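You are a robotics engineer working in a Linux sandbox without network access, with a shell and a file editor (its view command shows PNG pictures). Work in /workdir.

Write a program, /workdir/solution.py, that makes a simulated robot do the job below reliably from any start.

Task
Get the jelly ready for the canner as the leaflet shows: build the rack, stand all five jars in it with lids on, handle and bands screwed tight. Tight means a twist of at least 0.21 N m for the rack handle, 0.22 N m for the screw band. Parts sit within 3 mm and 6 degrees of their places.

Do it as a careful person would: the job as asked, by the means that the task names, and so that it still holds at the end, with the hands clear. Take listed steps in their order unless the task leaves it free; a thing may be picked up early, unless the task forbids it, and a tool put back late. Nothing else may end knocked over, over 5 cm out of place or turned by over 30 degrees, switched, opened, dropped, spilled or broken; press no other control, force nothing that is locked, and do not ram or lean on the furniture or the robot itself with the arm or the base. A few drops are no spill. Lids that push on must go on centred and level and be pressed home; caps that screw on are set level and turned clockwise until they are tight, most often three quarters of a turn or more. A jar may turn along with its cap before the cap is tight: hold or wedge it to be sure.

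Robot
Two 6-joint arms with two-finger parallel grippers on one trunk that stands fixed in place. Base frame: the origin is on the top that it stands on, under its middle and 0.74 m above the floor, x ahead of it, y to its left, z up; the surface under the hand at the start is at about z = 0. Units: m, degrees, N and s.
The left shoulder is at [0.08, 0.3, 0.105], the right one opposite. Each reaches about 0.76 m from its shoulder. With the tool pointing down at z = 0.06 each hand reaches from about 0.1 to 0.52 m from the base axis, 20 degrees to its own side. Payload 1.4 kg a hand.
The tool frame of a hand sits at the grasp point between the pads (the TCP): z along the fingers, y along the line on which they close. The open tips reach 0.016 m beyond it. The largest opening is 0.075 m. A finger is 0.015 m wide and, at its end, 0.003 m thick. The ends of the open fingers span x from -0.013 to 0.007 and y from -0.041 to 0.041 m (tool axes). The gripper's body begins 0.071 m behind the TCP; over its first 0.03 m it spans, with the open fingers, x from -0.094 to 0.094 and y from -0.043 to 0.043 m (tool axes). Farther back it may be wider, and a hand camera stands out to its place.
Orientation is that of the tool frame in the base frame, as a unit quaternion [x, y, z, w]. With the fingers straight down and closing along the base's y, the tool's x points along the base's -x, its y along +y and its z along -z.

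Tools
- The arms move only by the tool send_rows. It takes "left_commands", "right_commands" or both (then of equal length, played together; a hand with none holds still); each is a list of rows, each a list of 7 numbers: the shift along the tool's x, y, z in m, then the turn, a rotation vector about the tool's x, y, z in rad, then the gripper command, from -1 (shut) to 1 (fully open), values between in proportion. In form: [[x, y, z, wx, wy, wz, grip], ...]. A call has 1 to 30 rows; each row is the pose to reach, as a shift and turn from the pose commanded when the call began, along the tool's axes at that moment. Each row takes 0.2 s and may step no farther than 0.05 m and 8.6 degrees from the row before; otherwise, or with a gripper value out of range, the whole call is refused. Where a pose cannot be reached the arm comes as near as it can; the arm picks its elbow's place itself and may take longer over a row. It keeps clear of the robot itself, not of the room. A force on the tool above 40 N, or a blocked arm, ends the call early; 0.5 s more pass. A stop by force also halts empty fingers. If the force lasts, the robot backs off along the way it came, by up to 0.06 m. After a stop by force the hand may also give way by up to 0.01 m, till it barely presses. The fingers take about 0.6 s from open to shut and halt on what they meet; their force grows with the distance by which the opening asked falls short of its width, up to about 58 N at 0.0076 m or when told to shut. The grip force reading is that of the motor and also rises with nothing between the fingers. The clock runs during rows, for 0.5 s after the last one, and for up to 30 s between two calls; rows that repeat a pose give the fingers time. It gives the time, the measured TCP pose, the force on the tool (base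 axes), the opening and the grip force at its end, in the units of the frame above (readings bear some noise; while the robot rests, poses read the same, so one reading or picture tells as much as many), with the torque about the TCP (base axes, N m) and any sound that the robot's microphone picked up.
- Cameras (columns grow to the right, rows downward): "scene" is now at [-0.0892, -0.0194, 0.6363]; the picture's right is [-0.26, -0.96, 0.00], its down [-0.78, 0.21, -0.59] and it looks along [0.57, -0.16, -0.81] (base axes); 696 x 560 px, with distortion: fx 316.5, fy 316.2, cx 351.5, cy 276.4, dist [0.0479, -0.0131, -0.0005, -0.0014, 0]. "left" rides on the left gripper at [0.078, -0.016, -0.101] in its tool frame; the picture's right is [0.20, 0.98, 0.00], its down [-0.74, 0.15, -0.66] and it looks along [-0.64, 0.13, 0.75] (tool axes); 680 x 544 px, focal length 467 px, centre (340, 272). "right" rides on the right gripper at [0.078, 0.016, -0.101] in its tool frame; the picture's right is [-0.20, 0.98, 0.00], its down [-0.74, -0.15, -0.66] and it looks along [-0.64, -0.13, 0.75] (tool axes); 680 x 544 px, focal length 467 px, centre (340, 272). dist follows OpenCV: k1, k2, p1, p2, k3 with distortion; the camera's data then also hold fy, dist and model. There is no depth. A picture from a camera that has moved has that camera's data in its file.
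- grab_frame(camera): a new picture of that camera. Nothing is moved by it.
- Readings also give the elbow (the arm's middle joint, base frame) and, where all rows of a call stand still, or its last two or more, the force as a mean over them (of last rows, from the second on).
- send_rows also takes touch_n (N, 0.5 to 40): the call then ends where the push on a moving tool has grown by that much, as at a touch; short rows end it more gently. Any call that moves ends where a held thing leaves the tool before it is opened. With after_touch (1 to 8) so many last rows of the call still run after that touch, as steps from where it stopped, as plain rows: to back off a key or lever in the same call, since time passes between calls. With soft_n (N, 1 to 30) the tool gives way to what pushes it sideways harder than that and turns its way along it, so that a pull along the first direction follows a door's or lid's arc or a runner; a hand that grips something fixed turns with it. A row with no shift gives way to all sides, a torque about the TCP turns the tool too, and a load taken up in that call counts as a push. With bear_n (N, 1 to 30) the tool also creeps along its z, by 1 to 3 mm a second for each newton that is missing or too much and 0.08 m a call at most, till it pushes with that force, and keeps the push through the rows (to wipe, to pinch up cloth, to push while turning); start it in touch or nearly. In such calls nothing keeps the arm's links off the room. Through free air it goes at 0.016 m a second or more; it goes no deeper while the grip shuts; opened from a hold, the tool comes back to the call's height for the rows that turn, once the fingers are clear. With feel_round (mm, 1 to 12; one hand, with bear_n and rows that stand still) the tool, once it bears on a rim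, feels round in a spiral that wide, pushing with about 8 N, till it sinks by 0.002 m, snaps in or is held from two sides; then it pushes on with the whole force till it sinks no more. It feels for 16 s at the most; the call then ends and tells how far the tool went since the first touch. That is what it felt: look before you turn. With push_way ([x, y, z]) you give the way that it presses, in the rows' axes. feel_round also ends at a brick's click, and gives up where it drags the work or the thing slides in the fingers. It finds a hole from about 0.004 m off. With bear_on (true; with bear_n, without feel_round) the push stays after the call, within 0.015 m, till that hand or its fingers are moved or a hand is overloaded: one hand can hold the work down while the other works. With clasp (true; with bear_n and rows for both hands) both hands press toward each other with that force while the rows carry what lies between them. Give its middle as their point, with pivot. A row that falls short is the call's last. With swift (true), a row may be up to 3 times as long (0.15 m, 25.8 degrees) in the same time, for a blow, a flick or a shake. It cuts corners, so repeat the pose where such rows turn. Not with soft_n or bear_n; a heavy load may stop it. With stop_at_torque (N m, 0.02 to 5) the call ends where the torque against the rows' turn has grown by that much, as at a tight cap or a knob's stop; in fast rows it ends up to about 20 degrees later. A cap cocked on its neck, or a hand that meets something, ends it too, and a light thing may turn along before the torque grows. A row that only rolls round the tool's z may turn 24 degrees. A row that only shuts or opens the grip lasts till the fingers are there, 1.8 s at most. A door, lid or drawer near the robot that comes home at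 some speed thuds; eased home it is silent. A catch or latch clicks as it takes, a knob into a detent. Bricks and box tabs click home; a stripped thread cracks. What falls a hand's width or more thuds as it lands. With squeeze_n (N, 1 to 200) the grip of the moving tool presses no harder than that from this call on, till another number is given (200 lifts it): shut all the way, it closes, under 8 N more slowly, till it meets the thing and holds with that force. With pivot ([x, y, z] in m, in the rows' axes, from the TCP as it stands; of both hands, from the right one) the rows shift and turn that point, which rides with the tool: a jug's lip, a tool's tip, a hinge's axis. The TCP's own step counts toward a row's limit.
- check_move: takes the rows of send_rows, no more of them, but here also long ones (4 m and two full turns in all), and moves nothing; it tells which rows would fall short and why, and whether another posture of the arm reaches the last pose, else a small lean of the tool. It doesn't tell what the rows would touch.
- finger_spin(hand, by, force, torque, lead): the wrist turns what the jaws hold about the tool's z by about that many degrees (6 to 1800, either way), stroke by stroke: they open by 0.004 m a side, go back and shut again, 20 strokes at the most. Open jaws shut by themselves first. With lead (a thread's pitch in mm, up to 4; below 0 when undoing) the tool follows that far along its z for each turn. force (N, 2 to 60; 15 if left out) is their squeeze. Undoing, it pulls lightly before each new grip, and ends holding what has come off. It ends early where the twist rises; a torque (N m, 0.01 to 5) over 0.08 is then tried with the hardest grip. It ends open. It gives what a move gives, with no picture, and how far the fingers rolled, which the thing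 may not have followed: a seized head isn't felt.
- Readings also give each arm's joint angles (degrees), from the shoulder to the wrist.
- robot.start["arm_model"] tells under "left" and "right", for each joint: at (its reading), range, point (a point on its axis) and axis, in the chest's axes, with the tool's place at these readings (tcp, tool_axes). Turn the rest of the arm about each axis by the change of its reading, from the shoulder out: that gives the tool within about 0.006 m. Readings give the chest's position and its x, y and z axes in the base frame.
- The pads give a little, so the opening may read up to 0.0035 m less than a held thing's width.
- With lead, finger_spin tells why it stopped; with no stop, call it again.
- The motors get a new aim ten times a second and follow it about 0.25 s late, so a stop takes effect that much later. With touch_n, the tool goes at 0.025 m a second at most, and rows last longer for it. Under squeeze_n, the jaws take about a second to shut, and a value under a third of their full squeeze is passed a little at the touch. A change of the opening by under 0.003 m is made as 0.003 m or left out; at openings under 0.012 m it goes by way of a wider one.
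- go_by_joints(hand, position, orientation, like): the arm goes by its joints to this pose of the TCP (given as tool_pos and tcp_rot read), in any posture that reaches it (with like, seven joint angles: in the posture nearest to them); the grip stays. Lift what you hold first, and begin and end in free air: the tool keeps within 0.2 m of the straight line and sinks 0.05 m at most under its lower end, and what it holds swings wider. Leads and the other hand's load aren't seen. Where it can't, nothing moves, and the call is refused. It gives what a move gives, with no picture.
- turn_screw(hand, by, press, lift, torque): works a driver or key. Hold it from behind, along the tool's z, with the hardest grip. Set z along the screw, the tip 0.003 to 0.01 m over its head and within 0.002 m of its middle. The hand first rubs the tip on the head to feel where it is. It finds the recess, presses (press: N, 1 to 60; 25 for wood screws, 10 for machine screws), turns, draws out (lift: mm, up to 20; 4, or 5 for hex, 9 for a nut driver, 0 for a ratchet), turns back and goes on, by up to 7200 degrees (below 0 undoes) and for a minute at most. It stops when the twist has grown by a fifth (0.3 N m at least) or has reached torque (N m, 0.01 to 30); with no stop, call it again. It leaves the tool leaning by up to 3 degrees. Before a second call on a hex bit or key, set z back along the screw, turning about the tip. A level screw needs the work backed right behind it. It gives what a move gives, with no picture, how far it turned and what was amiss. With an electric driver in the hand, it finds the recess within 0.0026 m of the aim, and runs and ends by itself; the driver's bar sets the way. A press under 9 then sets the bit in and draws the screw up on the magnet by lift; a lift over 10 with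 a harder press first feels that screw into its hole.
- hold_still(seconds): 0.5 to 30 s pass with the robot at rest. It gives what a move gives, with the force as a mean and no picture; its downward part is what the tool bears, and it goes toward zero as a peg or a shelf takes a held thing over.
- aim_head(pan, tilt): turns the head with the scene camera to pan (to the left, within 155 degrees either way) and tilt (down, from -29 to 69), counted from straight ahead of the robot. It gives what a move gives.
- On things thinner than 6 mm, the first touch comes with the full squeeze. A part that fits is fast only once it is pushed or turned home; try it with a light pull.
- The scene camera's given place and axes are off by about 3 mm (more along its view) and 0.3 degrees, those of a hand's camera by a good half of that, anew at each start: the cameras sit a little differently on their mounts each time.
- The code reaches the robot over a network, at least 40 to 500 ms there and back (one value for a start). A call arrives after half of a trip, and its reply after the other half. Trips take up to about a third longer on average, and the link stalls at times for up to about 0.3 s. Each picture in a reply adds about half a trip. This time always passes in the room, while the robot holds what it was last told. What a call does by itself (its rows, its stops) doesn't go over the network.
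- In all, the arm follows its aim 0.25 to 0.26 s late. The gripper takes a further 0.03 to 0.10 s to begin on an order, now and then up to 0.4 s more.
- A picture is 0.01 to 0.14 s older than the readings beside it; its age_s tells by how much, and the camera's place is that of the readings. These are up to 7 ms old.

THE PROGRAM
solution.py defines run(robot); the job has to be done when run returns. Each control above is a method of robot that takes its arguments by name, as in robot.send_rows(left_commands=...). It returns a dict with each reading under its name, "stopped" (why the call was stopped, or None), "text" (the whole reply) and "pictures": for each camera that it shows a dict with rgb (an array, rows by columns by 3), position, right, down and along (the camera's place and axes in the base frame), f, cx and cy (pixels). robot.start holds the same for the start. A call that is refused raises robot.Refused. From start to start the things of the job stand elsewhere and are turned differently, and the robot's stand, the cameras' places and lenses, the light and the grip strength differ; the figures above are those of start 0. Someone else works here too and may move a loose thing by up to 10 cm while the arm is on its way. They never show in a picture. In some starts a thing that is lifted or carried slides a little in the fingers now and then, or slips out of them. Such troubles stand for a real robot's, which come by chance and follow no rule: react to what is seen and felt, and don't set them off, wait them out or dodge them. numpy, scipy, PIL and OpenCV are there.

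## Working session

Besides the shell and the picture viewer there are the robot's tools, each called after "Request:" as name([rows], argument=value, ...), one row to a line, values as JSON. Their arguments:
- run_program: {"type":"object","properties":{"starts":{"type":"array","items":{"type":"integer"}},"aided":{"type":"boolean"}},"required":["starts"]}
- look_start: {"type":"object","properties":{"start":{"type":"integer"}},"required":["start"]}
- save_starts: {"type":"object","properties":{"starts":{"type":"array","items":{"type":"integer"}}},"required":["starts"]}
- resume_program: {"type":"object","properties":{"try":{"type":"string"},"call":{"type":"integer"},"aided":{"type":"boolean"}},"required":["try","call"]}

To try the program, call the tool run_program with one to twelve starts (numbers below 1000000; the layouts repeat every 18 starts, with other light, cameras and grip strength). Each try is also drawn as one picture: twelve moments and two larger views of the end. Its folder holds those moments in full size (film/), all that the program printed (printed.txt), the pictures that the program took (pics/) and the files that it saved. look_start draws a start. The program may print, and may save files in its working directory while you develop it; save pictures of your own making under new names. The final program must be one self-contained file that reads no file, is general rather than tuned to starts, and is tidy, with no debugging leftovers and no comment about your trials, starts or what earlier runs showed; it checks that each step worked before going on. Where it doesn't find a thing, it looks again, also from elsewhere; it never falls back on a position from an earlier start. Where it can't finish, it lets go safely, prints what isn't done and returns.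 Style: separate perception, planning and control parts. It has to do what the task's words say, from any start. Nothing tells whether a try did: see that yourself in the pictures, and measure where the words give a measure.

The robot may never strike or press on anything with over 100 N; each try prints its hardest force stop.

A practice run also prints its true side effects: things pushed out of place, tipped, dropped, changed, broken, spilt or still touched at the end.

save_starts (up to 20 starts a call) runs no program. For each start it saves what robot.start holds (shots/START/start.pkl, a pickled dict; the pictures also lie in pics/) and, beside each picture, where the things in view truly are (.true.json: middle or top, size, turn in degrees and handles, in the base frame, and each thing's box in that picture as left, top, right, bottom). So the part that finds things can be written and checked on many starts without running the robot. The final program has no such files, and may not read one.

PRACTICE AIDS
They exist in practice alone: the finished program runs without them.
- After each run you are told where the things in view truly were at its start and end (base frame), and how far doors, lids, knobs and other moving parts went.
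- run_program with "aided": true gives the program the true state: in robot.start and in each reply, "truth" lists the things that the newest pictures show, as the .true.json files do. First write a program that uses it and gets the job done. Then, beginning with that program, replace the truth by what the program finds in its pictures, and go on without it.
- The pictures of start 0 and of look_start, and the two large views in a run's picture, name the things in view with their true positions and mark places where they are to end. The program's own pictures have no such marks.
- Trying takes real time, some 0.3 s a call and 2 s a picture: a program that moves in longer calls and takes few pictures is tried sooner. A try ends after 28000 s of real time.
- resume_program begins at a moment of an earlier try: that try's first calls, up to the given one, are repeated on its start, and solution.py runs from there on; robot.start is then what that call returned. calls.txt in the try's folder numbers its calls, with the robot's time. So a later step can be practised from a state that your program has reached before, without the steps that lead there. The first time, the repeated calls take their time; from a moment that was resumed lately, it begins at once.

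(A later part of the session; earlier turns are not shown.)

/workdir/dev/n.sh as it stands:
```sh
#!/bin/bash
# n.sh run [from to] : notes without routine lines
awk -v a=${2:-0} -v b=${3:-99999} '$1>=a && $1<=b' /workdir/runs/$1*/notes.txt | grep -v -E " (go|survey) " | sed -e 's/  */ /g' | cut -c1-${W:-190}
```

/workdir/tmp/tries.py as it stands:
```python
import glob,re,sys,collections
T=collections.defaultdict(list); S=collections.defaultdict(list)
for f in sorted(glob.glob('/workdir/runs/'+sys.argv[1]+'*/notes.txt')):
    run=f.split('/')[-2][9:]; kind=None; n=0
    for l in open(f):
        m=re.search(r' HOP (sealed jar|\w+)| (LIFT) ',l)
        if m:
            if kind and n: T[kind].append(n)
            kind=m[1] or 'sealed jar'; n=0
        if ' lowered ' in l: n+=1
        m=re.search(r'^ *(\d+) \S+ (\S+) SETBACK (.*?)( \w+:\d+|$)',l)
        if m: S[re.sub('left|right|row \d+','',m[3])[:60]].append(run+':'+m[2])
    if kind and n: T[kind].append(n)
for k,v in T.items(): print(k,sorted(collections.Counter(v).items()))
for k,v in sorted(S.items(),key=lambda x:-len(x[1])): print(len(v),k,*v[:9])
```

Request:
run_program(starts=[146,147,148,149,150,151,152,153,154,155,156,157], aided=true)

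```text
start 146: the program ran to its end; ended at 4203 s after 1954 calls; force stops 0; side effects: none; picture: runs/048_start146/film.png
truly, at the start (base frame, m): canning rack plate middle [0.345, -0.128, 0.026], turned -2.0 degrees; rack spacer middle [0.394, -0.289, 0.021], turned 89.0 degrees; jar divider middle [0.396, -0.416, 0.015], turned -90.0 degrees; small jelly jar middle [0.472, 0.253, 0.039], turned -90.0 degrees; flat jar lid middle [0.397, 0.077, 0.019], turned -90.0 degrees; small jelly jar middle [0.472, 0.165, 0.039], turned -90.0 degrees; flat jar lid middle [0.322, 0.253, 0.019], turned -90.0 degrees; small jelly jar middle [0.472, 0.077, 0.039], turned -90.0 degrees; flat jar lid middle [0.322, 0.165, 0.019], turned -90.0 degrees; small jelly jar middle [0.397, 0.253, 0.039], turned -90.0 degrees; flat jar lid middle [0.322, 0.077, 0.019], turned -90.0 degrees; small jelly jar middle [0.397, 0.165, 0.039], turned -90.0 degrees; flat jar lid middle [0.247, 0.253, 0.019], turned -90.0 degrees; screw band middle [0.199, 0.17, 0.012], turned 175.0 degrees; screw band middle [0.15, 0.085, 0.007], turned -103.0 degrees; screw band middle [0.2, -0.343, 0.015], turned -7.0 degrees
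truly, at the end (base frame, m): canning rack plate middle [0.345, -0.128, 0.026], turned -6.0 degrees; rack spacer middle [0.346, -0.128, 0.019], turned 115.0 degrees; jar divider middle [0.352, -0.126, 0.039], turned -78.0 degrees; small jelly jar middle [0.38, -0.186, 0.037], turned 73.0 degrees; flat jar lid middle [0.411, -0.116, 0.067], turned -55.0 degrees; small jelly jar middle [0.41, -0.115, 0.037], turned 10.0 degrees; flat jar lid middle [0.379, -0.186, 0.067], turned -115.0 degrees; small jelly jar middle [0.3, -0.178, 0.037], turned -103.0 degrees; flat jar lid middle [0.287, -0.1, 0.067], turned 46.0 degrees; small jelly jar middle [0.353, -0.06, 0.037], turned 29.0 degrees; flat jar lid middle [0.353, -0.06, 0.068], turned -119.0 degrees; small jelly jar middle [0.286, -0.099, 0.037], turned 148.0 degrees; flat jar lid middle [0.301, -0.178, 0.067], turned 174.0 degrees; rack handle middle [0.345, -0.128, 0.102], turned -51.0 degrees; screw band middle [0.3, -0.178, 0.064], turned 23.0 degrees; screw band middle [0.286, -0.099, 0.064], turned 154.0 degrees
Setback: the fingers missed the jar.
Setback: the fingers missed the jar.
Setback: the left arm was stopped: stopped in row 7 (left hand): the held thing left the tool; the commanded pose is now the measured one.
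Setback: injected drop.
Setback: the right arm was stopped: stopped in row 4 (right hand): the held thing left the tool; the commanded pose is now the measured one.
Setback: the right arm was stopped: stopped in row 6 (right hand): the held thing left the tool; the commanded pose is now the measured one.
Setback: no sealed jar is within reach.
Setback: no sealed jar is within reach.
Setback: no sealed jar is within reach.
Setback: no sealed jar is within reach.
Setback: no sealed jar is within reach.
Setback: no sealed jar is within reach.
CAP ['1 sealed jar(s) not in the rack']
t=4203 calls=1954 pics=548 real=7026 cpu=610

start 147: the program ran to its end; ended at 2463 s after 1295 calls; force stops 0; side effects: none; picture: runs/048_start147/film.png
truly, at the start (base frame, m): canning rack plate middle [0.369, 0.19, 0.026], turned -97.0 degrees; rack spacer middle [0.398, 0.04, 0.009], turned 7.0 degrees; jar divider middle [0.406, -0.125, 0.015], turned -90.0 degrees; small jelly jar middle [0.504, 0.559, 0.039], turned 153.0 degrees; flat jar lid middle [0.397, 0.377, 0.019], turned -90.0 degrees; small jelly jar middle [0.491, 0.462, 0.039], turned 77.0 degrees; flat jar lid middle [0.322, 0.553, 0.019], turned -90.0 degrees; small jelly jar middle [0.472, 0.377, 0.039], turned -90.0 degrees; flat jar lid middle [0.322, 0.465, 0.019], turned -90.0 degrees; small jelly jar middle [0.397, 0.553, 0.039], turned -90.0 degrees; flat jar lid middle [0.322, 0.377, 0.019], turned -90.0 degrees; small jelly jar middle [0.397, 0.465, 0.039], turned -90.0 degrees; flat jar lid middle [0.247, 0.553, 0.019], turned -90.0 degrees; rack handle middle [0.486, -0.237, 0.064], turned -90.0 degrees; screw band middle [0.047, 0.472, 0.007], turned 93.0 degrees; screw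 band middle [0.173, 0.366, 0.007], turned 87.0 degrees
truly, at the end (base frame, m): canning rack plate middle [0.374, 0.201, 0.026], turned -109.0 degrees; jar divider middle [0.378, 0.206, 0.039], turned -36.0 degrees; small jelly jar middle [0.438, 0.18, 0.037], turned 92.0 degrees; flat jar lid middle [0.376, 0.135, 0.067], turned 167.0 degrees; small jelly jar middle [0.335, 0.254, 0.037], turned -13.0 degrees; flat jar lid middle [0.312, 0.18, 0.067], turned 154.0 degrees; small jelly jar middle [0.375, 0.135, 0.037], turned 161.0 degrees; flat jar lid middle [0.415, 0.256, 0.067], turned 110.0 degrees; small jelly jar middle [0.311, 0.181, 0.037], turned -171.0 degrees; flat jar lid middle [0.438, 0.181, 0.067], turned -179.0 degrees; small jelly jar middle [0.414, 0.255, 0.037], turned 58.0 degrees; flat jar lid middle [0.335, 0.255, 0.067], turned 12.0 degrees; rack handle middle [0.374, 0.201, 0.102], turned -33.0 degrees; screw band middle [0.335, 0.254, 0.064], turned -85.0 degrees; screw band middle [0.311, 0.181, 0.064], turned -135.0 degrees; screw band middle [0.375, 0.135, 0.064], turned 33.0 degrees
Setback: the spacer lies otherwise than it seemed to.
Setback: the left arm was stopped: stopped in row 4 (left hand): the held thing left the tool; the commanded pose is now the measured one.
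Setback: the spacer is not where it was.
Setback: the fingers missed the jar.
Setback: the left arm was stopped: stopped in row 5 (left hand): the held thing left the tool; the commanded pose is now the measured one.
The rack is built and all five jars are sealed.
t=2463 calls=1295 pics=270 real=5453 cpu=224

start 148: the program ran to its end; ended at 4202 s after 1779 calls; force stops 0; side effects: jr lid0 on the floor; picture: runs/048_start148/film.png
truly, at the start (base frame, m): canning rack plate middle [0.356, -0.132, 0.026], turned -90.0 degrees; rack spacer middle [0.498, -0.215, 0.013], turned -44.0 degrees; jar divider middle [0.406, -0.425, 0.015], turned -90.0 degrees; small jelly jar middle [0.497, 0.236, 0.039], turned 167.0 degrees; flat jar lid middle [0.404, 0.059, 0.019], turned -88.0 degrees; small jelly jar middle [0.494, 0.114, 0.039], turned -90.0 degrees; flat jar lid middle [0.324, 0.232, 0.019], turned -88.0 degrees; small jelly jar middle [0.487, 0.036, 0.039], turned 109.0 degrees; flat jar lid middle [0.326, 0.144, 0.019], turned -88.0 degrees; small jelly jar middle [0.399, 0.235, 0.039], turned -88.0 degrees; flat jar lid middle [0.329, 0.056, 0.019], turned -88.0 degrees; small jelly jar middle [0.417, 0.132, 0.039], turned 177.0 degrees; flat jar lid middle [0.249, 0.23, 0.019], turned -88.0 degrees; screw band middle [0.094, 0.027, 0.007], turned -166.0 degrees; screw band middle [0.064, 0.156, 0.007], turned 142.0 degrees; screw band middle [0.254, -0.302, 0.015], turned -34.0 degrees
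truly, at the end (base frame, m): canning rack plate middle [0.356, -0.132, 0.026], turned -90.0 degrees; rack spacer middle [0.356, -0.132, 0.019], turned -29.0 degrees; jar divider middle [0.359, -0.126, 0.039], turned -19.0 degrees; small jelly jar middle [0.377, -0.069, 0.037], turned 33.0 degrees; small jelly jar middle [0.422, -0.131, 0.037], turned 109.0 degrees; flat jar lid middle [0.377, -0.194, 0.067], turned -114.0 degrees; small jelly jar middle [0.377, -0.194, 0.037], turned 150.0 degrees; flat jar lid middle [0.302, -0.17, 0.067], turned -156.0 degrees; small jelly jar middle [0.302, -0.093, 0.037], turned 131.0 degrees; flat jar lid middle [0.377, -0.07, 0.067], turned 165.0 degrees; small jelly jar middle [0.302, -0.169, 0.037], turned 136.0 degrees; flat jar lid middle [0.303, -0.093, 0.067], turned 24.0 degrees; rack handle middle [0.356, -0.132, 0.102], turned 145.0 degrees; screw band middle [0.377, -0.069, 0.064], turned -177.0 degrees; screw band middle [0.302, -0.169, 0.064], turned -145.0 degrees; screw band middle [0.302, -0.093, 0.064], turned -89.0 degrees
Setback: the fingers missed the jar.
Setback: the right arm was stopped: stopped in row 4 (right hand): the held thing left the tool; the commanded pose is now the measured one.
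Setback: no lid is within reach.
Setback: no lid is within reach.
Setback: no lid is within reach.
Setback: no lid is within reach.
Setback: no lid is within reach.
Setback: no lid is within reach.
Setback: no lid is within reach.
Setback: no lid is within reach.
Setback: no lid is within reach.
CAP ['1 lid(s) not in the rack', '1 band(s) not in the rack']
t=4202 calls=1779 pics=451 real=6950 cpu=710

start 149: the program ran to its end; ended at 2134 s after 1319 calls; force stops 0; side effects: none; picture: runs/048_start149/film.png
truly, at the start (base frame, m): canning rack plate middle [0.358, 0.164, 0.026], turned -84.0 degrees; rack spacer middle [0.502, 0.064, 0.013], turned 107.0 degrees; jar divider middle [0.406, -0.125, 0.015], turned -90.0 degrees; small jelly jar middle [0.509, 0.556, 0.039], turned -12.0 degrees; flat jar lid middle [0.397, 0.377, 0.019], turned -90.0 degrees; small jelly jar middle [0.486, 0.449, 0.039], turned -169.0 degrees; flat jar lid middle [0.322, 0.553, 0.019], turned -90.0 degrees; small jelly jar middle [0.493, 0.348, 0.039], turned -43.0 degrees; flat jar lid middle [0.322, 0.465, 0.019], turned -90.0 degrees; small jelly jar middle [0.397, 0.553, 0.039], turned -90.0 degrees; flat jar lid middle [0.322, 0.377, 0.019], turned -90.0 degrees; small jelly jar middle [0.389, 0.438, 0.039], turned 179.0 degrees; flat jar lid middle [0.247, 0.553, 0.019], turned -90.0 degrees; rack handle middle [0.335, -0.258, 0.016], turned -133.0 degrees; screw band middle [0.061, 0.549, 0.007], turned 25.0 degrees; screw band middle [0.238, 0.333, 0.015], turned 34.0 degrees
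truly, at the end (base frame, m): canning rack plate middle [0.357, 0.163, 0.026], turned -84.0 degrees; rack spacer middle [0.357, 0.163, 0.019], turned 89.0 degrees; jar divider middle [0.363, 0.164, 0.039], turned -85.0 degrees; small jelly jar middle [0.299, 0.198, 0.037], turned -87.0 degrees; flat jar lid middle [0.306, 0.119, 0.067], turned 118.0 degrees; small jelly jar middle [0.306, 0.12, 0.037], turned -70.0 degrees; flat jar lid middle [0.299, 0.199, 0.067], turned -7.0 degrees; small jelly jar middle [0.422, 0.167, 0.037], turned -123.0 degrees; flat jar lid middle [0.373, 0.228, 0.067], turned -163.0 degrees; small jelly jar middle [0.373, 0.227, 0.037], turned -31.0 degrees; flat jar lid middle [0.383, 0.102, 0.067], turned 59.0 degrees; small jelly jar middle [0.382, 0.103, 0.037], turned 106.0 degrees; flat jar lid middle [0.423, 0.167, 0.067], turned -60.0 degrees; rack handle middle [0.357, 0.163, 0.102], turned -48.0 degrees; screw band middle [0.422, 0.167, 0.064], turned 164.0 degrees; screw band middle [0.373, 0.227, 0.064], turned -29.0 degrees
Setback: the lid doesn't sit well.
Setback: the lid doesn't sit well.
The rack is built and all five jars are sealed.
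t=2134 calls=1319 pics=263 real=5091 cpu=190

start 150: the program ran to its end; ended at 2872 s after 1474 calls; force stops 0; side effects: none; picture: runs/048_start150/film.png
truly, at the start (base frame, m): canning rack plate middle [0.385, -0.144, 0.026], turned 3.0 degrees; rack spacer middle [0.365, -0.265, 0.009], turned 2.0 degrees; jar divider middle [0.406, -0.425, 0.015], turned -90.0 degrees; small jelly jar middle [0.506, 0.262, 0.039], turned -103.0 degrees; flat jar lid middle [0.397, 0.077, 0.019], turned -90.0 degrees; small jelly jar middle [0.523, 0.179, 0.036], turned 20.0 degrees; flat jar lid middle [0.322, 0.253, 0.019], turned -90.0 degrees; small jelly jar middle [0.484, 0.038, 0.039], turned -143.0 degrees; flat jar lid middle [0.322, 0.165, 0.019], turned -90.0 degrees; small jelly jar middle [0.388, 0.252, 0.039], turned -164.0 degrees; flat jar lid middle [0.322, 0.077, 0.019], turned -90.0 degrees; small jelly jar middle [0.435, 0.145, 0.039], turned -89.0 degrees; flat jar lid middle [0.247, 0.253, 0.019], turned -90.0 degrees; rack handle middle [0.474, -0.557, 0.021], turned 179.0 degrees; screw band middle [0.256, 0.087, 0.015], turned -7.0 degrees; screw band middle [0.137, 0.122, 0.007], turned 86.0 degrees
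truly, at the end (base frame, m): canning rack plate middle [0.382, -0.121, 0.026], turned -11.0 degrees; jar divider middle [0.389, -0.12, 0.039], turned -84.0 degrees; small jelly jar middle [0.447, -0.113, 0.037], turned 131.0 degrees; flat jar lid middle [0.334, -0.167, 0.067], turned -151.0 degrees; small jelly jar middle [0.411, -0.181, 0.037], turned -98.0 degrees; flat jar lid middle [0.448, -0.114, 0.067], turned 167.0 degrees; small jelly jar middle [0.326, -0.088, 0.037], turned -177.0 degrees; flat jar lid middle [0.327, -0.088, 0.067], turned 82.0 degrees; small jelly jar middle [0.395, -0.056, 0.037], turned -103.0 degrees; flat jar lid middle [0.395, -0.057, 0.067], turned 124.0 degrees; small jelly jar middle [0.333, -0.166, 0.037], turned -132.0 degrees; flat jar lid middle [0.41, -0.181, 0.067], turned -119.0 degrees; rack handle middle [0.382, -0.121, 0.102], turned 146.0 degrees; screw band middle [0.395, -0.056, 0.064], turned 152.0 degrees; screw band middle [0.447, -0.113, 0.064], turned -103.0 degrees; screw band middle [0.411, -0.181, 0.064], turned -42.0 degrees
Setback: the divider is not where it was.
Setback: the left arm finds no free way.
Setback: the fingers missed the band.
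Setback: the hand doesn't get to the band.
Setback: the hand doesn't get to the band.
Setback: the hand doesn't get to the band.
Setback: the hand doesn't get to the band.
The rack is built and all five jars are sealed.
t=2872 calls=1472 pics=292 real=5881 cpu=298

start 151: the program ran to its end; ended at 2751 s after 1535 calls; force stops 0; side effects: none; picture: runs/048_start151/film.png
truly, at the start (base frame, m): canning rack plate middle [0.303, -0.18, 0.026], turned 105.0 degrees; rack spacer middle [0.5, -0.215, 0.013], turned -22.0 degrees; jar divider middle [0.406, -0.475, 0.015], turned -90.0 degrees; small jelly jar middle [0.472, 0.203, 0.039], turned -90.0 degrees; flat jar lid middle [0.397, 0.027, 0.019], turned -90.0 degrees; small jelly jar middle [0.524, 0.118, 0.036], turned -106.0 degrees; flat jar lid middle [0.322, 0.203, 0.019], turned -90.0 degrees; small jelly jar middle [0.484, -0.074, 0.031], turned 70.0 degrees; flat jar lid middle [0.322, 0.115, 0.019], turned -90.0 degrees; small jelly jar middle [0.397, 0.203, 0.039], turned -90.0 degrees; flat jar lid middle [0.322, 0.027, 0.019], turned -90.0 degrees; small jelly jar middle [0.397, 0.115, 0.039], turned -90.0 degrees; flat jar lid middle [0.247, 0.203, 0.019], turned -90.0 degrees; screw band middle [0.149, 0.153, 0.007], turned -24.0 degrees; screw band middle [0.205, 0.024, 0.013], turned -78.0 degrees; screw band middle [0.145, -0.412, 0.007], turned 9.0 degrees
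truly, at the end (base frame, m): canning rack plate middle [0.301, -0.177, 0.026], turned 103.0 degrees; rack spacer middle [0.301, -0.177, 0.019], turned -8.0 degrees; jar divider middle [0.305, -0.172, 0.039], turned -41.0 degrees; small jelly jar middle [0.363, -0.201, 0.037], turned 30.0 degrees; flat jar lid middle [0.267, -0.119, 0.067], turned -109.0 degrees; small jelly jar middle [0.345, -0.127, 0.037], turned 135.0 degrees; flat jar lid middle [0.236, -0.189, 0.067], turned 107.0 degrees; small jelly jar middle [0.294, -0.243, 0.037], turned 174.0 degrees; small jelly jar middle [0.268, -0.118, 0.037], turned 147.0 degrees; flat jar lid middle [0.345, -0.128, 0.067], turned -169.0 degrees; small jelly jar middle [0.236, -0.189, 0.037], turned 168.0 degrees; flat jar lid middle [0.295, -0.243, 0.067], turned -166.0 degrees; rack handle middle [0.301, -0.177, 0.102], turned -50.0 degrees; screw band middle [0.294, -0.243, 0.064], turned 150.0 degrees; screw band middle [0.363, -0.201, 0.064], turned 91.0 degrees; screw band middle [0.236, -0.189, 0.064], turned 61.0 degrees
Setback: injected drop.
Setback: the place for the lid is out of reach.
Setback: the fingers missed the lid.
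Setback: the lid is not where it was.
Setback: the lid lies otherwise than it seemed to.
Setback: the lid is not where it was.
Setback: the lid lies otherwise than it seemed to.
Setback: the band doesn't go into its place.
The rack is built and all five jars are sealed.
t=2751 calls=1535 pics=319 real=5990 cpu=364

start 152: the program ran to its end; ended at 2065 s after 1202 calls; force stops 0; side effects: none; picture: runs/048_start152/film.png
truly, at the start (base frame, m): canning rack plate middle [0.345, 0.257, 0.026], turned -93.0 degrees; rack spacer middle [0.504, 0.241, 0.013], turned -130.0 degrees; jar divider middle [0.393, 0.016, 0.015], turned -100.0 degrees; small jelly jar middle [0.472, 0.653, 0.039], turned -90.0 degrees; flat jar lid middle [0.397, 0.477, 0.019], turned -90.0 degrees; small jelly jar middle [0.472, 0.565, 0.039], turned -90.0 degrees; flat jar lid middle [0.322, 0.653, 0.019], turned -90.0 degrees; small jelly jar middle [0.497, 0.396, 0.031], turned -101.0 degrees; flat jar lid middle [0.322, 0.565, 0.019], turned -90.0 degrees; small jelly jar middle [0.397, 0.653, 0.039], turned -90.0 degrees; flat jar lid middle [0.322, 0.477, 0.019], turned -90.0 degrees; small jelly jar middle [0.397, 0.565, 0.039], turned -90.0 degrees; flat jar lid middle [0.247, 0.653, 0.019], turned -90.0 degrees; rack handle middle [0.495, -0.14, 0.064], turned -87.0 degrees; screw band middle [0.13, 0.478, 0.007], turned -138.0 degrees; screw band middle [0.236, 0.441, 0.015], turned -131.0 degrees
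truly, at the end (base frame, m): canning rack plate middle [0.346, 0.258, 0.026], turned -97.0 degrees; jar divider middle [0.352, 0.257, 0.039], turned -97.0 degrees; small jelly jar middle [0.298, 0.304, 0.037], turned 162.0 degrees; flat jar lid middle [0.36, 0.194, 0.067], turned 163.0 degrees; small jelly jar middle [0.288, 0.227, 0.037], turned -151.0 degrees; flat jar lid middle [0.288, 0.226, 0.067], turned 161.0 degrees; small jelly jar middle [0.375, 0.317, 0.037], turned -119.0 degrees; flat jar lid middle [0.413, 0.251, 0.067], turned 180.0 degrees; small jelly jar middle [0.413, 0.25, 0.037], turned 151.0 degrees; flat jar lid middle [0.374, 0.317, 0.067], turned -166.0 degrees; small jelly jar middle [0.36, 0.193, 0.037], turned 150.0 degrees; flat jar lid middle [0.297, 0.304, 0.067], turned -43.0 degrees; rack handle middle [0.346, 0.258, 0.102], turned -42.0 degrees; screw band middle [0.288, 0.227, 0.064], turned -93.0 degrees; screw band middle [0.413, 0.25, 0.064], turned 70.0 degrees; screw band middle [0.298, 0.304, 0.064], turned -174.0 degrees
Setback: the lid is not where it was.
The rack is built and all five jars are sealed.
t=2065 calls=1202 pics=246 real=4834 cpu=166

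start 153: the program ran to its end; ended at 2767 s after 1425 calls; force stops 0; side effects: none; picture: runs/048_start153/film.png
truly, at the start (base frame, m): canning rack plate middle [0.303, -0.149, 0.026], turned -80.0 degrees; rack spacer middle [0.456, -0.262, 0.009], turned -5.0 degrees; jar divider middle [0.406, -0.425, 0.015], turned -90.0 degrees; small jelly jar middle [0.469, 0.273, 0.039], turned -79.0 degrees; flat jar lid middle [0.397, 0.077, 0.019], turned -90.0 degrees; small jelly jar middle [0.526, 0.159, 0.036], turned -31.0 degrees; flat jar lid middle [0.322, 0.253, 0.019], turned -90.0 degrees; small jelly jar middle [0.474, -0.036, 0.031], turned 99.0 degrees; flat jar lid middle [0.322, 0.165, 0.019], turned -90.0 degrees; small jelly jar middle [0.397, 0.253, 0.039], turned -90.0 degrees; flat jar lid middle [0.322, 0.077, 0.019], turned -90.0 degrees; small jelly jar middle [0.397, 0.165, 0.039], turned -90.0 degrees; flat jar lid middle [0.247, 0.253, 0.019], turned -90.0 degrees; rack handle middle [0.332, -0.557, 0.018], turned -153.0 degrees; screw band middle [0.103, 0.109, 0.007], turned -139.0 degrees; screw band middle [0.203, 0.034, 0.011], turned -82.0 degrees
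truly, at the end (base frame, m): canning rack plate middle [0.291, -0.132, 0.026], turned -106.0 degrees; rack spacer middle [0.29, -0.133, 0.019], turned 37.0 degrees; jar divider middle [0.295, -0.127, 0.039], turned -35.0 degrees; small jelly jar middle [0.293, -0.198, 0.037], turned 66.0 degrees; flat jar lid middle [0.23, -0.154, 0.067], turned 113.0 degrees; small jelly jar middle [0.356, -0.15, 0.037], turned -180.0 degrees; small jelly jar middle [0.23, -0.153, 0.037], turned 22.0 degrees; flat jar lid middle [0.251, -0.079, 0.067], turned 83.0 degrees; small jelly jar middle [0.252, -0.079, 0.037], turned 148.0 degrees; flat jar lid middle [0.33, -0.078, 0.067], turned -131.0 degrees; small jelly jar middle [0.329, -0.077, 0.037], turned -132.0 degrees; flat jar lid middle [0.294, -0.198, 0.067], turned 159.0 degrees; rack handle middle [0.291, -0.132, 0.102], turned 149.0 degrees; screw band middle [0.293, -0.198, 0.064], turned -27.0 degrees; screw band middle [0.356, -0.15, 0.064], turned 31.0 degrees; screw band middle [0.329, -0.077, 0.064], turned -162.0 degrees
Setback: the left arm finds no free way.
The rack is built and all five jars are sealed.
t=2767 calls=1425 pics=282 real=6034 cpu=171

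start 154: the program ran to its end; ended at 2661 s after 1552 calls; force stops 0; side effects: none; picture: runs/048_start154/film.png
truly, at the start (base frame, m): canning rack plate middle [0.382, -0.161, 0.026], turned -93.0 degrees; rack spacer middle [0.439, -0.304, 0.013], turned 128.0 degrees; jar divider middle [0.406, -0.475, 0.015], turned -90.0 degrees; small jelly jar middle [0.472, 0.203, 0.039], turned -90.0 degrees; flat jar lid middle [0.397, 0.027, 0.019], turned -90.0 degrees; small jelly jar middle [0.488, 0.087, 0.039], turned -66.0 degrees; flat jar lid middle [0.322, 0.203, 0.019], turned -90.0 degrees; small jelly jar middle [0.488, -0.004, 0.039], turned -159.0 degrees; flat jar lid middle [0.322, 0.115, 0.019], turned -90.0 degrees; small jelly jar middle [0.397, 0.203, 0.039], turned -90.0 degrees; flat jar lid middle [0.322, 0.027, 0.019], turned -90.0 degrees; small jelly jar middle [0.397, 0.115, 0.039], turned -90.0 degrees; flat jar lid middle [0.247, 0.203, 0.019], turned -90.0 degrees; rack handle middle [0.39, -0.629, 0.013], turned -91.0 degrees; screw band middle [0.045, 0.137, 0.007], turned 159.0 degrees; screw band middle [0.123, 0.035, 0.007], turned 126.0 degrees
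truly, at the end (base frame, m): canning rack plate middle [0.379, -0.152, 0.026], turned -98.0 degrees; rack spacer middle [0.379, -0.152, 0.019], turned 122.0 degrees; jar divider middle [0.383, -0.146, 0.039], turned -26.0 degrees; small jelly jar middle [0.409, -0.093, 0.037], turned 140.0 degrees; flat jar lid middle [0.409, -0.094, 0.067], turned 174.0 degrees; small jelly jar middle [0.392, -0.217, 0.037], turned -44.0 degrees; flat jar lid middle [0.392, -0.218, 0.067], turned -118.0 degrees; small jelly jar middle [0.331, -0.105, 0.037], turned 155.0 degrees; flat jar lid middle [0.446, -0.16, 0.067], turned 178.0 degrees; small jelly jar middle [0.446, -0.159, 0.037], turned -160.0 degrees; flat jar lid middle [0.332, -0.105, 0.067], turned -106.0 degrees; small jelly jar middle [0.32, -0.183, 0.037], turned -129.0 degrees; flat jar lid middle [0.32, -0.184, 0.067], turned -147.0 degrees; rack handle middle [0.379, -0.152, 0.102], turned -152.0 degrees; screw band middle [0.32, -0.183, 0.064], turned -139.0 degrees; screw band middle [0.331, -0.105, 0.064], turned 10.0 degrees
Setback: the divider doesn't sit well.
Setback: the left arm was stopped: stopped in row 4 (left hand): the held thing left the tool; the commanded pose is now the measured one.
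Setback: no room to put the jar down.
Setback: injected drop.
Setback: the lid is not where it was.
Setback: the lid lies otherwise than it seemed to.
Setback: the right arm was stopped: stopped in row 4 (right hand): the held thing left the tool; the commanded pose is now the measured one.
The rack is built and all five jars are sealed.
t=2661 calls=1552 pics=328 real=5705 cpu=315

start 155: the program ran to its end; ended at 2510 s after 1377 calls; force stops 0; side effects: none; picture: runs/048_start155/film.png
truly, at the start (base frame, m): canning rack plate middle [0.347, -0.164, 0.026], turned -94.0 degrees; rack spacer middle [0.471, -0.304, 0.013], turned -176.0 degrees; jar divider middle [0.406, -0.475, 0.015], turned -90.0 degrees; small jelly jar middle [0.472, 0.203, 0.039], turned -90.0 degrees; flat jar lid middle [0.397, 0.027, 0.019], turned -90.0 degrees; small jelly jar middle [0.505, 0.107, 0.039], turned -84.0 degrees; flat jar lid middle [0.322, 0.203, 0.019], turned -90.0 degrees; small jelly jar middle [0.502, 0.017, 0.039], turned 89.0 degrees; flat jar lid middle [0.322, 0.115, 0.019], turned -90.0 degrees; small jelly jar middle [0.397, 0.203, 0.039], turned -90.0 degrees; flat jar lid middle [0.322, 0.027, 0.019], turned -90.0 degrees; small jelly jar middle [0.397, 0.115, 0.039], turned -90.0 degrees; flat jar lid middle [0.247, 0.203, 0.019], turned -90.0 degrees; rack handle middle [0.42, -0.627, 0.013], turned -103.0 degrees; screw band middle [0.122, 0.028, 0.007], turned -136.0 degrees; screw band middle [0.252, 0.132, 0.015], turned 130.0 degrees
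truly, at the end (base frame, m): canning rack plate middle [0.344, -0.164, 0.026], turned -95.0 degrees; rack spacer middle [0.344, -0.165, 0.019], turned -147.0 degrees; jar divider middle [0.346, -0.159, 0.039], turned -23.0 degrees; small jelly jar middle [0.41, -0.171, 0.037], turned 82.0 degrees; flat jar lid middle [0.41, -0.172, 0.067], turned 121.0 degrees; small jelly jar middle [0.358, -0.231, 0.037], turned -71.0 degrees; flat jar lid middle [0.357, -0.23, 0.067], turned -136.0 degrees; small jelly jar middle [0.37, -0.105, 0.037], turned -6.0 degrees; flat jar lid middle [0.296, -0.121, 0.067], turned 8.0 degrees; small jelly jar middle [0.295, -0.12, 0.037], turned 161.0 degrees; flat jar lid middle [0.37, -0.106, 0.067], turned -159.0 degrees; small jelly jar middle [0.287, -0.201, 0.037], turned -129.0 degrees; flat jar lid middle [0.287, -0.202, 0.067], turned -163.0 degrees; rack handle middle [0.344, -0.164, 0.102], turned -141.0 degrees; screw band middle [0.41, -0.171, 0.064], turned -20.0 degrees; screw band middle [0.287, -0.201, 0.064], turned -44.0 degrees
Setback: the spacer lies otherwise than it seemed to.
Setback: the right arm was stopped: stopped in row 5 (right hand): the held thing left the tool; the commanded pose is now the measured one.
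Setback: the divider doesn't sit well.
Setback: the fingers missed the jar.
The rack is built and all five jars are sealed.
t=2510 calls=1377 pics=279 real=5471 cpu=219

start 156: the program ran to its end; ended at 2759 s after 1626 calls; force stops 0; side effects: none; picture: runs/048_start156/film.png
truly, at the start (base frame, m): canning rack plate middle [0.3, 0.02, 0.026], turned -90.0 degrees; rack spacer middle [0.452, 0.012, 0.013], turned 37.0 degrees; jar divider middle [0.356, -0.275, 0.015], turned -90.0 degrees; small jelly jar middle [0.422, 0.403, 0.039], turned -90.0 degrees; flat jar lid middle [0.347, 0.227, 0.019], turned -90.0 degrees; small jelly jar middle [0.422, 0.315, 0.039], turned -90.0 degrees; flat jar lid middle [0.272, 0.403, 0.019], turned -90.0 degrees; small jelly jar middle [0.435, 0.201, 0.039], turned -62.0 degrees; flat jar lid middle [0.272, 0.315, 0.019], turned -90.0 degrees; small jelly jar middle [0.347, 0.403, 0.039], turned -90.0 degrees; flat jar lid middle [0.272, 0.227, 0.019], turned -90.0 degrees; small jelly jar middle [0.347, 0.315, 0.039], turned -90.0 degrees; rack handle middle [0.421, -0.41, 0.018], turned -83.0 degrees; screw band middle [0.153, 0.278, 0.013], turned -61.0 degrees; screw band middle [0.182, 0.195, 0.015], turned 57.0 degrees; screw band middle [0.102, -0.154, 0.007], turned -113.0 degrees
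truly, at the end (base frame, m): canning rack plate middle [0.301, 0.022, 0.026], turned -90.0 degrees; rack spacer middle [0.301, 0.022, 0.019], turned -14.0 degrees; jar divider middle [0.303, 0.028, 0.039], turned -18.0 degrees; small jelly jar middle [0.246, 0.062, 0.037], turned 134.0 degrees; flat jar lid middle [0.322, -0.042, 0.067], turned -118.0 degrees; small jelly jar middle [0.366, 0.022, 0.037], turned -72.0 degrees; flat jar lid middle [0.366, 0.023, 0.067], turned -42.0 degrees; small jelly jar middle [0.321, -0.042, 0.037], turned -74.0 degrees; flat jar lid middle [0.321, 0.085, 0.067], turned -105.0 degrees; small jelly jar middle [0.32, 0.085, 0.037], turned -102.0 degrees; flat jar lid middle [0.248, -0.019, 0.067], turned 124.0 degrees; small jelly jar middle [0.248, -0.018, 0.037], turned 137.0 degrees; flat jar lid middle [0.247, 0.063, 0.067], turned 88.0 degrees; rack handle middle [0.301, 0.022, 0.102], turned -74.0 degrees; screw band middle [0.366, 0.022, 0.064], turned 115.0 degrees; screw band middle [0.248, -0.018, 0.064], turned 178.0 degrees
Setback: the jar is not where it was.
Setback: the lid doesn't sit well.
Setback: the lid or its place doesn't show.
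Setback: the lid is not where it was.
Setback: the lid is not where it was.
Setback: the lid or its place doesn't show.
Setback: the band doesn't go into its place.
The rack is built and all five jars are sealed.
t=2759 calls=1626 pics=341 real=6087 cpu=289

start 157: the program ran to its end; ended at 3076 s after 1418 calls; force stops 0; side effects: none; picture: runs/048_start157/film.png
truly, at the start (base frame, m): canning rack plate middle [0.35, -0.13, 0.026], turned -90.0 degrees; rack spacer middle [0.493, -0.05, 0.013], turned 115.0 degrees; jar divider middle [0.406, -0.425, 0.015], turned -90.0 degrees; small jelly jar middle [0.523, 0.265, 0.037], turned -10.0 degrees; flat jar lid middle [0.397, 0.077, 0.019], turned -90.0 degrees; small jelly jar middle [0.472, 0.165, 0.039], turned -90.0 degrees; flat jar lid middle [0.322, 0.253, 0.019], turned -90.0 degrees; small jelly jar middle [0.466, 0.033, 0.039], turned -5.0 degrees; flat jar lid middle [0.322, 0.165, 0.019], turned -90.0 degrees; small jelly jar middle [0.389, 0.237, 0.039], turned 161.0 degrees; flat jar lid middle [0.322, 0.077, 0.019], turned -90.0 degrees; small jelly jar middle [0.397, 0.165, 0.039], turned -90.0 degrees; flat jar lid middle [0.247, 0.253, 0.019], turned -90.0 degrees; screw band middle [0.146, 0.02, 0.007], turned -145.0 degrees; screw band middle [0.164, 0.219, 0.007], turned -147.0 degrees; screw band middle [0.247, -0.337, 0.015], turned -90.0 degrees
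truly, at the end (base frame, m): canning rack plate middle [0.349, -0.13, 0.026], turned -91.0 degrees; rack spacer middle [0.349, -0.13, 0.019], turned 110.0 degrees; jar divider middle [0.351, -0.124, 0.039], turned -20.0 degrees; small jelly jar middle [0.415, -0.131, 0.037], turned -153.0 degrees; flat jar lid middle [0.505, -0.003, 0.002], turned -46.0 degrees; small jelly jar middle [0.368, -0.192, 0.037], turned 108.0 degrees; flat jar lid middle [0.368, -0.193, 0.067], turned -136.0 degrees; small jelly jar middle [0.294, -0.166, 0.037], turned -35.0 degrees; flat jar lid middle [0.297, -0.09, 0.067], turned 70.0 degrees; small jelly jar middle [0.296, -0.09, 0.037], turned 44.0 degrees; flat jar lid middle [0.37, -0.069, 0.067], turned 144.0 degrees; small jelly jar middle [0.37, -0.069, 0.037], turned 9.0 degrees; flat jar lid middle [0.294, -0.167, 0.067], turned -159.0 degrees; rack handle middle [0.349, -0.13, 0.102], turned 154.0 degrees; screw band middle [0.37, -0.069, 0.064], turned 19.0 degrees; screw band middle [0.164, 0.219, 0.007], turned -147.0 degrees
Setback: the left arm finds no free way.
Setback: injected drop.
Setback: the fingers missed the lid.
Setback: the fingers missed the lid.
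Setback: the lid is not where it was.
Setback: the lid lies otherwise than it seemed to.
Setback: the fingers missed the lid.
Setback: the fingers missed the lid.
Setback: the right arm was stopped: stopped in row 3 (right hand): the held thing left the tool; the commanded pose is now the measured one.
Setback: the right arm was stopped: stopped in row 4 (right hand): the held thing left the tool; the commanded pose is now the measured one.
Setback: no lid is within reach.
Setback: the right arm was stopped: stopped in row 4 (right hand): the held thing left the tool; the commanded pose is now the measured one.
Setback: the fingers missed the lid.
Setback: the fingers missed the lid.
Not done: 1 lid(s) not in the rack; 1 band(s) not in the rack.
t=3076 calls=1418 pics=301 real=5838 cpu=479
```

```bash
cd /workdir && diff -rq dev/src dev/src_048; python3 tmp/drops.py '048' | cut -c1-170; grep -l INJECT runs/048*/notes.txt; grep -h -E "INJECT|DRAG|TURN OVER|on lid|dragged" runs/048*/notes.txt | sed -e 's/  */ /g' | cut -c1-190; python3 tmp/tries.py 048 | cut -c1-260
```

```text
048 146 713 jar dt5 tool z100 r197 -> r234 z46 tilt30 d51 p80 drive go set_down install attempt
048 146 1291 lid dt11 tool z99 r66 -> r70 z70 tilt0 d17 p131 feel_down lay_on offer put_in install
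048 146 1672 sealed jar dt3 tool z114 r66 -> r69 z37 tilt0 d4 p175 pass_through move lift tighten_band attempt
048 147 138 spacer dt4 tool z44 r136 -> r132 z9 tilt90 d11 p24 drive go set_down install attempt
048 147 871 jar dt5 tool z104 r320 -> r349 z39 tilt0 d29 p102 drive go set_down install attempt
048 148 1080 lid dt14 tool z119 r154 -> r3582 z-719 tilt71 d3432 p110 drive go aim_at offer put_in
048 154 537 jar dt4 tool z112 r197 -> r248 z39 tilt0 d60 p71 drive go aim_at aim_at offer
048 154 1244 lid dt2 tool z30 r178 -> r162 z2 tilt180 d33 p150 pass_through move lift turn_over rescue
048 155 308 handle dt5 tool z154 r99 -> r82 z36 tilt107 d94 p45 drive go aim_at aim_at offer
048 157 1309 lid dt66 tool z22 r185 -> r189 z2 tilt180 d5 p135 
048 157 1520 lid dt210 tool z20 r189 -> r201 z2 tilt180 d11 p149 
048 157 2593 sealed jar dt3 tool z33 r174 -> r66 z37 tilt0 d124 p251 pass_through move lift turn_over rescue
048 157 2699 sealed jar dt2 tool z32 r170 -> r66 z37 tilt0 d121 p262 pass_through move lift turn_over rescue
048 157 2863 sealed jar dt2 tool z36 r172 -> r66 z37 tilt0 d121 p283 pass_through move lift turn_over rescue
048 157 2964 sealed jar dt103 tool z22 r177 -> r66 z37 tilt0 d126 p294 
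runs/048_start146/notes.txt
runs/048_start151/notes.txt
runs/048_start154/notes.txt
runs/048_start157/notes.txt
 1182 #561 p121 INJECT flip (275,-258,129.6 t100)
 828 #475 p99 INJECT level (321,-290,84.4 t33)
 957 #542 p120 INJECT flip (450,-284,140.1 t103)
 1109 #618 p139 DRAG right (510,-285,13.5 t150) shift=[-69.4 -9.1 0.0] T[lid -1,-0 z0 y-30 t180]
 1120 #622 p139 on lid tip=[517.2 -283.6 6.2] force=[-2.9 0.7 2.9] T[lid -1,-0 z0 y-30 t180]
 1123 #623 p139 dragged tip=[453.0 -291.5 3.0] force=[4.1 0.6 0.6]
 1130 #626 p140 TURN OVER right (455,-293,2.0 t180) T[lid +45,+5 z0 y-30 t180]
 1207 #643 p148 TURN OVER right (497,-287,3.6 t180) T[lid +3,-1 z0 y-30 t180]
 1315 #674 p159 DRAG right (487,-287,13.3 t150) shift=[-49.6 -6.5 0.0] T[lid -1,-0 z0 y-28 t180]
 1326 #677 p159 on lid tip=[494.0 -287.4 6.1] force=[-4.0 0.0 3.6] T[lid -1,-0 z0 y-28 t180]
 1329 #678 p159 dragged tip=[452.6 -292.9 6.9] force=[4.5 0.6 1.1]
 1336 #681 p160 TURN OVER right (452,-293,2.0 t180) T[lid +9,+2 z0 y-27 t180]
 1000 #500 p107 INJECT flip (486,-129,147.3 t101)
 1179 #578 p127 DRAG left (514,11,13.7 t150) shift=[-42.6 -55.5 0.0] T[lid -1,+0 z0 y-46 t180]
 1203 #584 p127 on lid tip=[519.1 4.9 7.4] force=[-7.4 4.4 1.8] T[lid -1,+0 z0 y-46 t180]
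 1207 #585 p127 dragged tip=[485.1 -49.0 6.8] force=[4.5 -1.8 3.7]
 1220 #590 p128 TURN OVER right (479,-46,2.0 t180) T[lid +14,+10 z0 y-45 t180]
 1264 #610 p133 TURN OVER right (491,-40,3.6 t180) T[lid +12,+12 z0 y-49 t180]
 1333 #628 p138 DRAG right (493,-31,13.6 t165) shift=[-49.6 -6.5 0.0] T[lid +5,+4 z0 y-49 t180]
 1370 #632 p138 on lid tip=[497.2 -30.2 5.1] force=[-5.6 -3.8 1.7] T[lid +5,+4 z0 y-49 t180]
 1374 #633 p138 dragged tip=[463.1 -34.6 1.8] force=[5.3 2.1 1.7]
 1385 #637 p139 TURN OVER right (454,-37,2.0 t180) T[lid +52,+11 z0 y-49 t180]
 1477 #661 p147 TURN OVER right (508,-28,0.2 t180) T[lid -2,+2 z0 y-49 t180]
 1544 #679 p152 DRAG left (494,-23,12.1 t150) shift=[-49.6 -6.5 0.0] T[lid +7,+10 z0 y-49 t180]
 1592 #685 p152 on lid tip=[499.9 -27.6 7.4] force=[-0.30 -0.90 1.80] T[lid +7,+10 z0 y-49 t180]
 1595 #686 p152 dragged tip=[461.9 -36.1 7.2] force=[3.8 -2.6 2.8]
 1607 #690 p153 TURN OVER right (457,-33,2.0 t180) T[lid +22,+9 z0 y-49 t180]
 2573 #1244 p249 TURN OVER right (476,-26,4.1 t180) T[lid +7,+4 z0 y-56 t180]
 2668 #1279 p260 TURN OVER right (485,-22,2.0 t177) T[lid -1,+1 z0 y-48 t180]
 2840 #1342 p281 TURN OVER right (480,-24,2.1 t178) T[lid -1,+2 z0 y-48 t180]
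 2941 #1378 p292 TURN OVER right (482,-23,1.9 t177) T[lid -1,+1 z0 y-52 t180]
 2988 #1397 p297 TURN OVER right (482,-24,0.1 t180) T[lid +13,+15 z0 y-49 t180]
spacer [(1, 12)]
divider [(1, 14)]
handle [(1, 5), (2, 5), (3, 1), (6, 1)]
jar [(1, 55), (2, 6)]
lid [(1, 61)]
band [(1, 40), (2, 7), (3, 7), (5, 4), (8, 1), (12, 2)]
sealed jar [(1, 57)]
12 the  arm was stopped: stopped in  ( hand): the held thing  t 146:p80 146:p131 146:p175 147:p24 147:p102 148:p110 154:p71 154:p150 155:p45
10 no lid is within reach 148:p150 148:p163 148:p196 148:p232 148:p257 148:p280 148:p405 148:p423 148:p447
7 the fingers missed the lid 151:p116 157:p130 157:p135 157:p149 157:p155 157:p294 157:p299
7 the lid is not where it was 151:p120 151:p138 152:p104 154:p141 156:p232 156:p236 157:p140
6 no sealed jar is within reach 146:p220 146:p259 146:p298 146:p344 146:p383 146:p422
5 the fingers missed the jar 146:p64 146:p69 147:p91 148:p77 155:p116
4 injected drop 146:p121 151:p99 154:p120 157:p107
4 the hand doesn't get to the band 150:p247 150:p252 150:p264 150:p269
4 the lid lies otherwise than it seemed to 151:p124 151:p142 154:p145 157:p144
3 the lid doesn't sit well 149:p115 149:p228 156:p216
3 the  arm finds no free way 150:p91 153:p77 157:p80
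2 the spacer lies otherwise than it seemed to 147:p19 155:p22
2 the band doesn't go into its place 151:p194 156:p313
2 the divider doesn't sit well 154:p32 155:p66
2 the lid or its place doesn't show 156:p227 156:p253
1 the spacer is not where it was 147:p28
1 the divider is not where it was 150:p29
1 the fingers missed the band 150:p242
1 the place for the lid is out of reach 151:p110
1 no room to put the jar down 154:p93
1 the jar is not where it was 156:p75/workdir/tmp/tries.py:12: SyntaxWarning: invalid escape sequence '\d'
  if m: S[re.sub('left|right|row \d+','',m[3])[:60]].append(run+':'+m[2])
```

```bash
cd /workdir && W=200 dev/n.sh 048_start148 | grep -n -E "SETBACK|SOUND" | head -8; T=$(grep -m1 "left the tool" runs/048_start148/notes.txt | awk '{print $1}'); W=200 dev/n.sh 048_start148 $((T-40)) $((T+120)) | head -50
```

```text
199: 722 #367 p77 SETBACK the fingers missed the jar close_on:2456 < seize:2464 < take:2490 < install:2937 < attempt:3139
278: 1082 #540 p110 SETBACK the right arm was stopped: stopped in row 4 (right hand): the held thing left the tool; the commanded pose is now the measured one send:2236 < follow:2266 < drive:2294 < go:242
320: 1481 #678 p150 SETBACK no lid is within reach install:2933 < attempt:3139
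328: 1622 #716 p163 SETBACK no lid is within reach install:2933 < attempt:3139
345: 1905 #799 p196 SETBACK no lid is within reach install:2933 < attempt:3139
368: 2231 #891 p232 SETBACK no lid is within reach install:2933 < attempt:3139
379: 2439 #955 p257 SETBACK no lid is within reach install:2933 < attempt:3139
385: 2617 #1014 p280 SETBACK no lid is within reach install:2933 < attempt:3139
 1058 #529 p109 locate lid fit=0.91 (404,60,19.3 t0) moved=(-1.6 0.9 0.3|-0.2 -0.2 -0.0) T[lid +0,-1 z17 y-88 t0]
 1060 #531 p110 locate lid fit=0.93 (404,60,19.3 t0) moved=(0.2 0.3 0.0|-0.3 -0.3 -0.0) T[lid -0,-1 z17 y-88 t0]
 1066 #534 p110 shut width=42.40 miss=(-0.3 1.4 -1.1|-0.1 0.1 0.2) moved=(0.3 1.1 1.2|0.4 0.1 0.0)
 1080 #538 p110 stopped stopped in row 4 (right hand): the held thing left the tool; the commanded pose is now the measured one force=[-1.60 0.80 0.30] torque=[-0.04 0.03 0.01] (377,-285,118.6 t167)
 1082 #540 p110 SETBACK the right arm was stopped: stopped in row 4 (right hand): the held thing left the tool; the commanded pose is now the measured one send:2236 < follow:2266 < drive:2294 < go:242
 1099 #546 p112 rack fit=0.59 moved=(1.8 1.0 0.6|-0.7 -0.0 -0.4)
 1139 #560 p119 rims scores=[279.6 246.3 219.2 155.8]
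 1139 #560 p119 fallen lid spot=[340.1 -212.4 3.0] (333,-211,2.5 t3) fit=0.33 share=0.93 over=False T[lid -30,+120 z66 y121 t0]
 1139 #560 p119 fallen lid spot=[375.1 -214.4 3.0] (374,-206,6.3 t30) fit=0.44 share=0.55 over=True T[lid -71,+115 z66 y121 t0]
 1139 #560 p119 fallen lid spot=[296.1 -228.4 79.0] (295,-228,75.5 t88) fit=0.28 share=0.70 over=False T[lid +8,+137 z66 y121 t0]
 1139 #560 p119 fallen lid spot=[300.1 -197.4 3.0] (298,-199,7.8 t34) fit=0.37 share=0.89 over=False T[lid +5,+108 z66 y121 t0]
```

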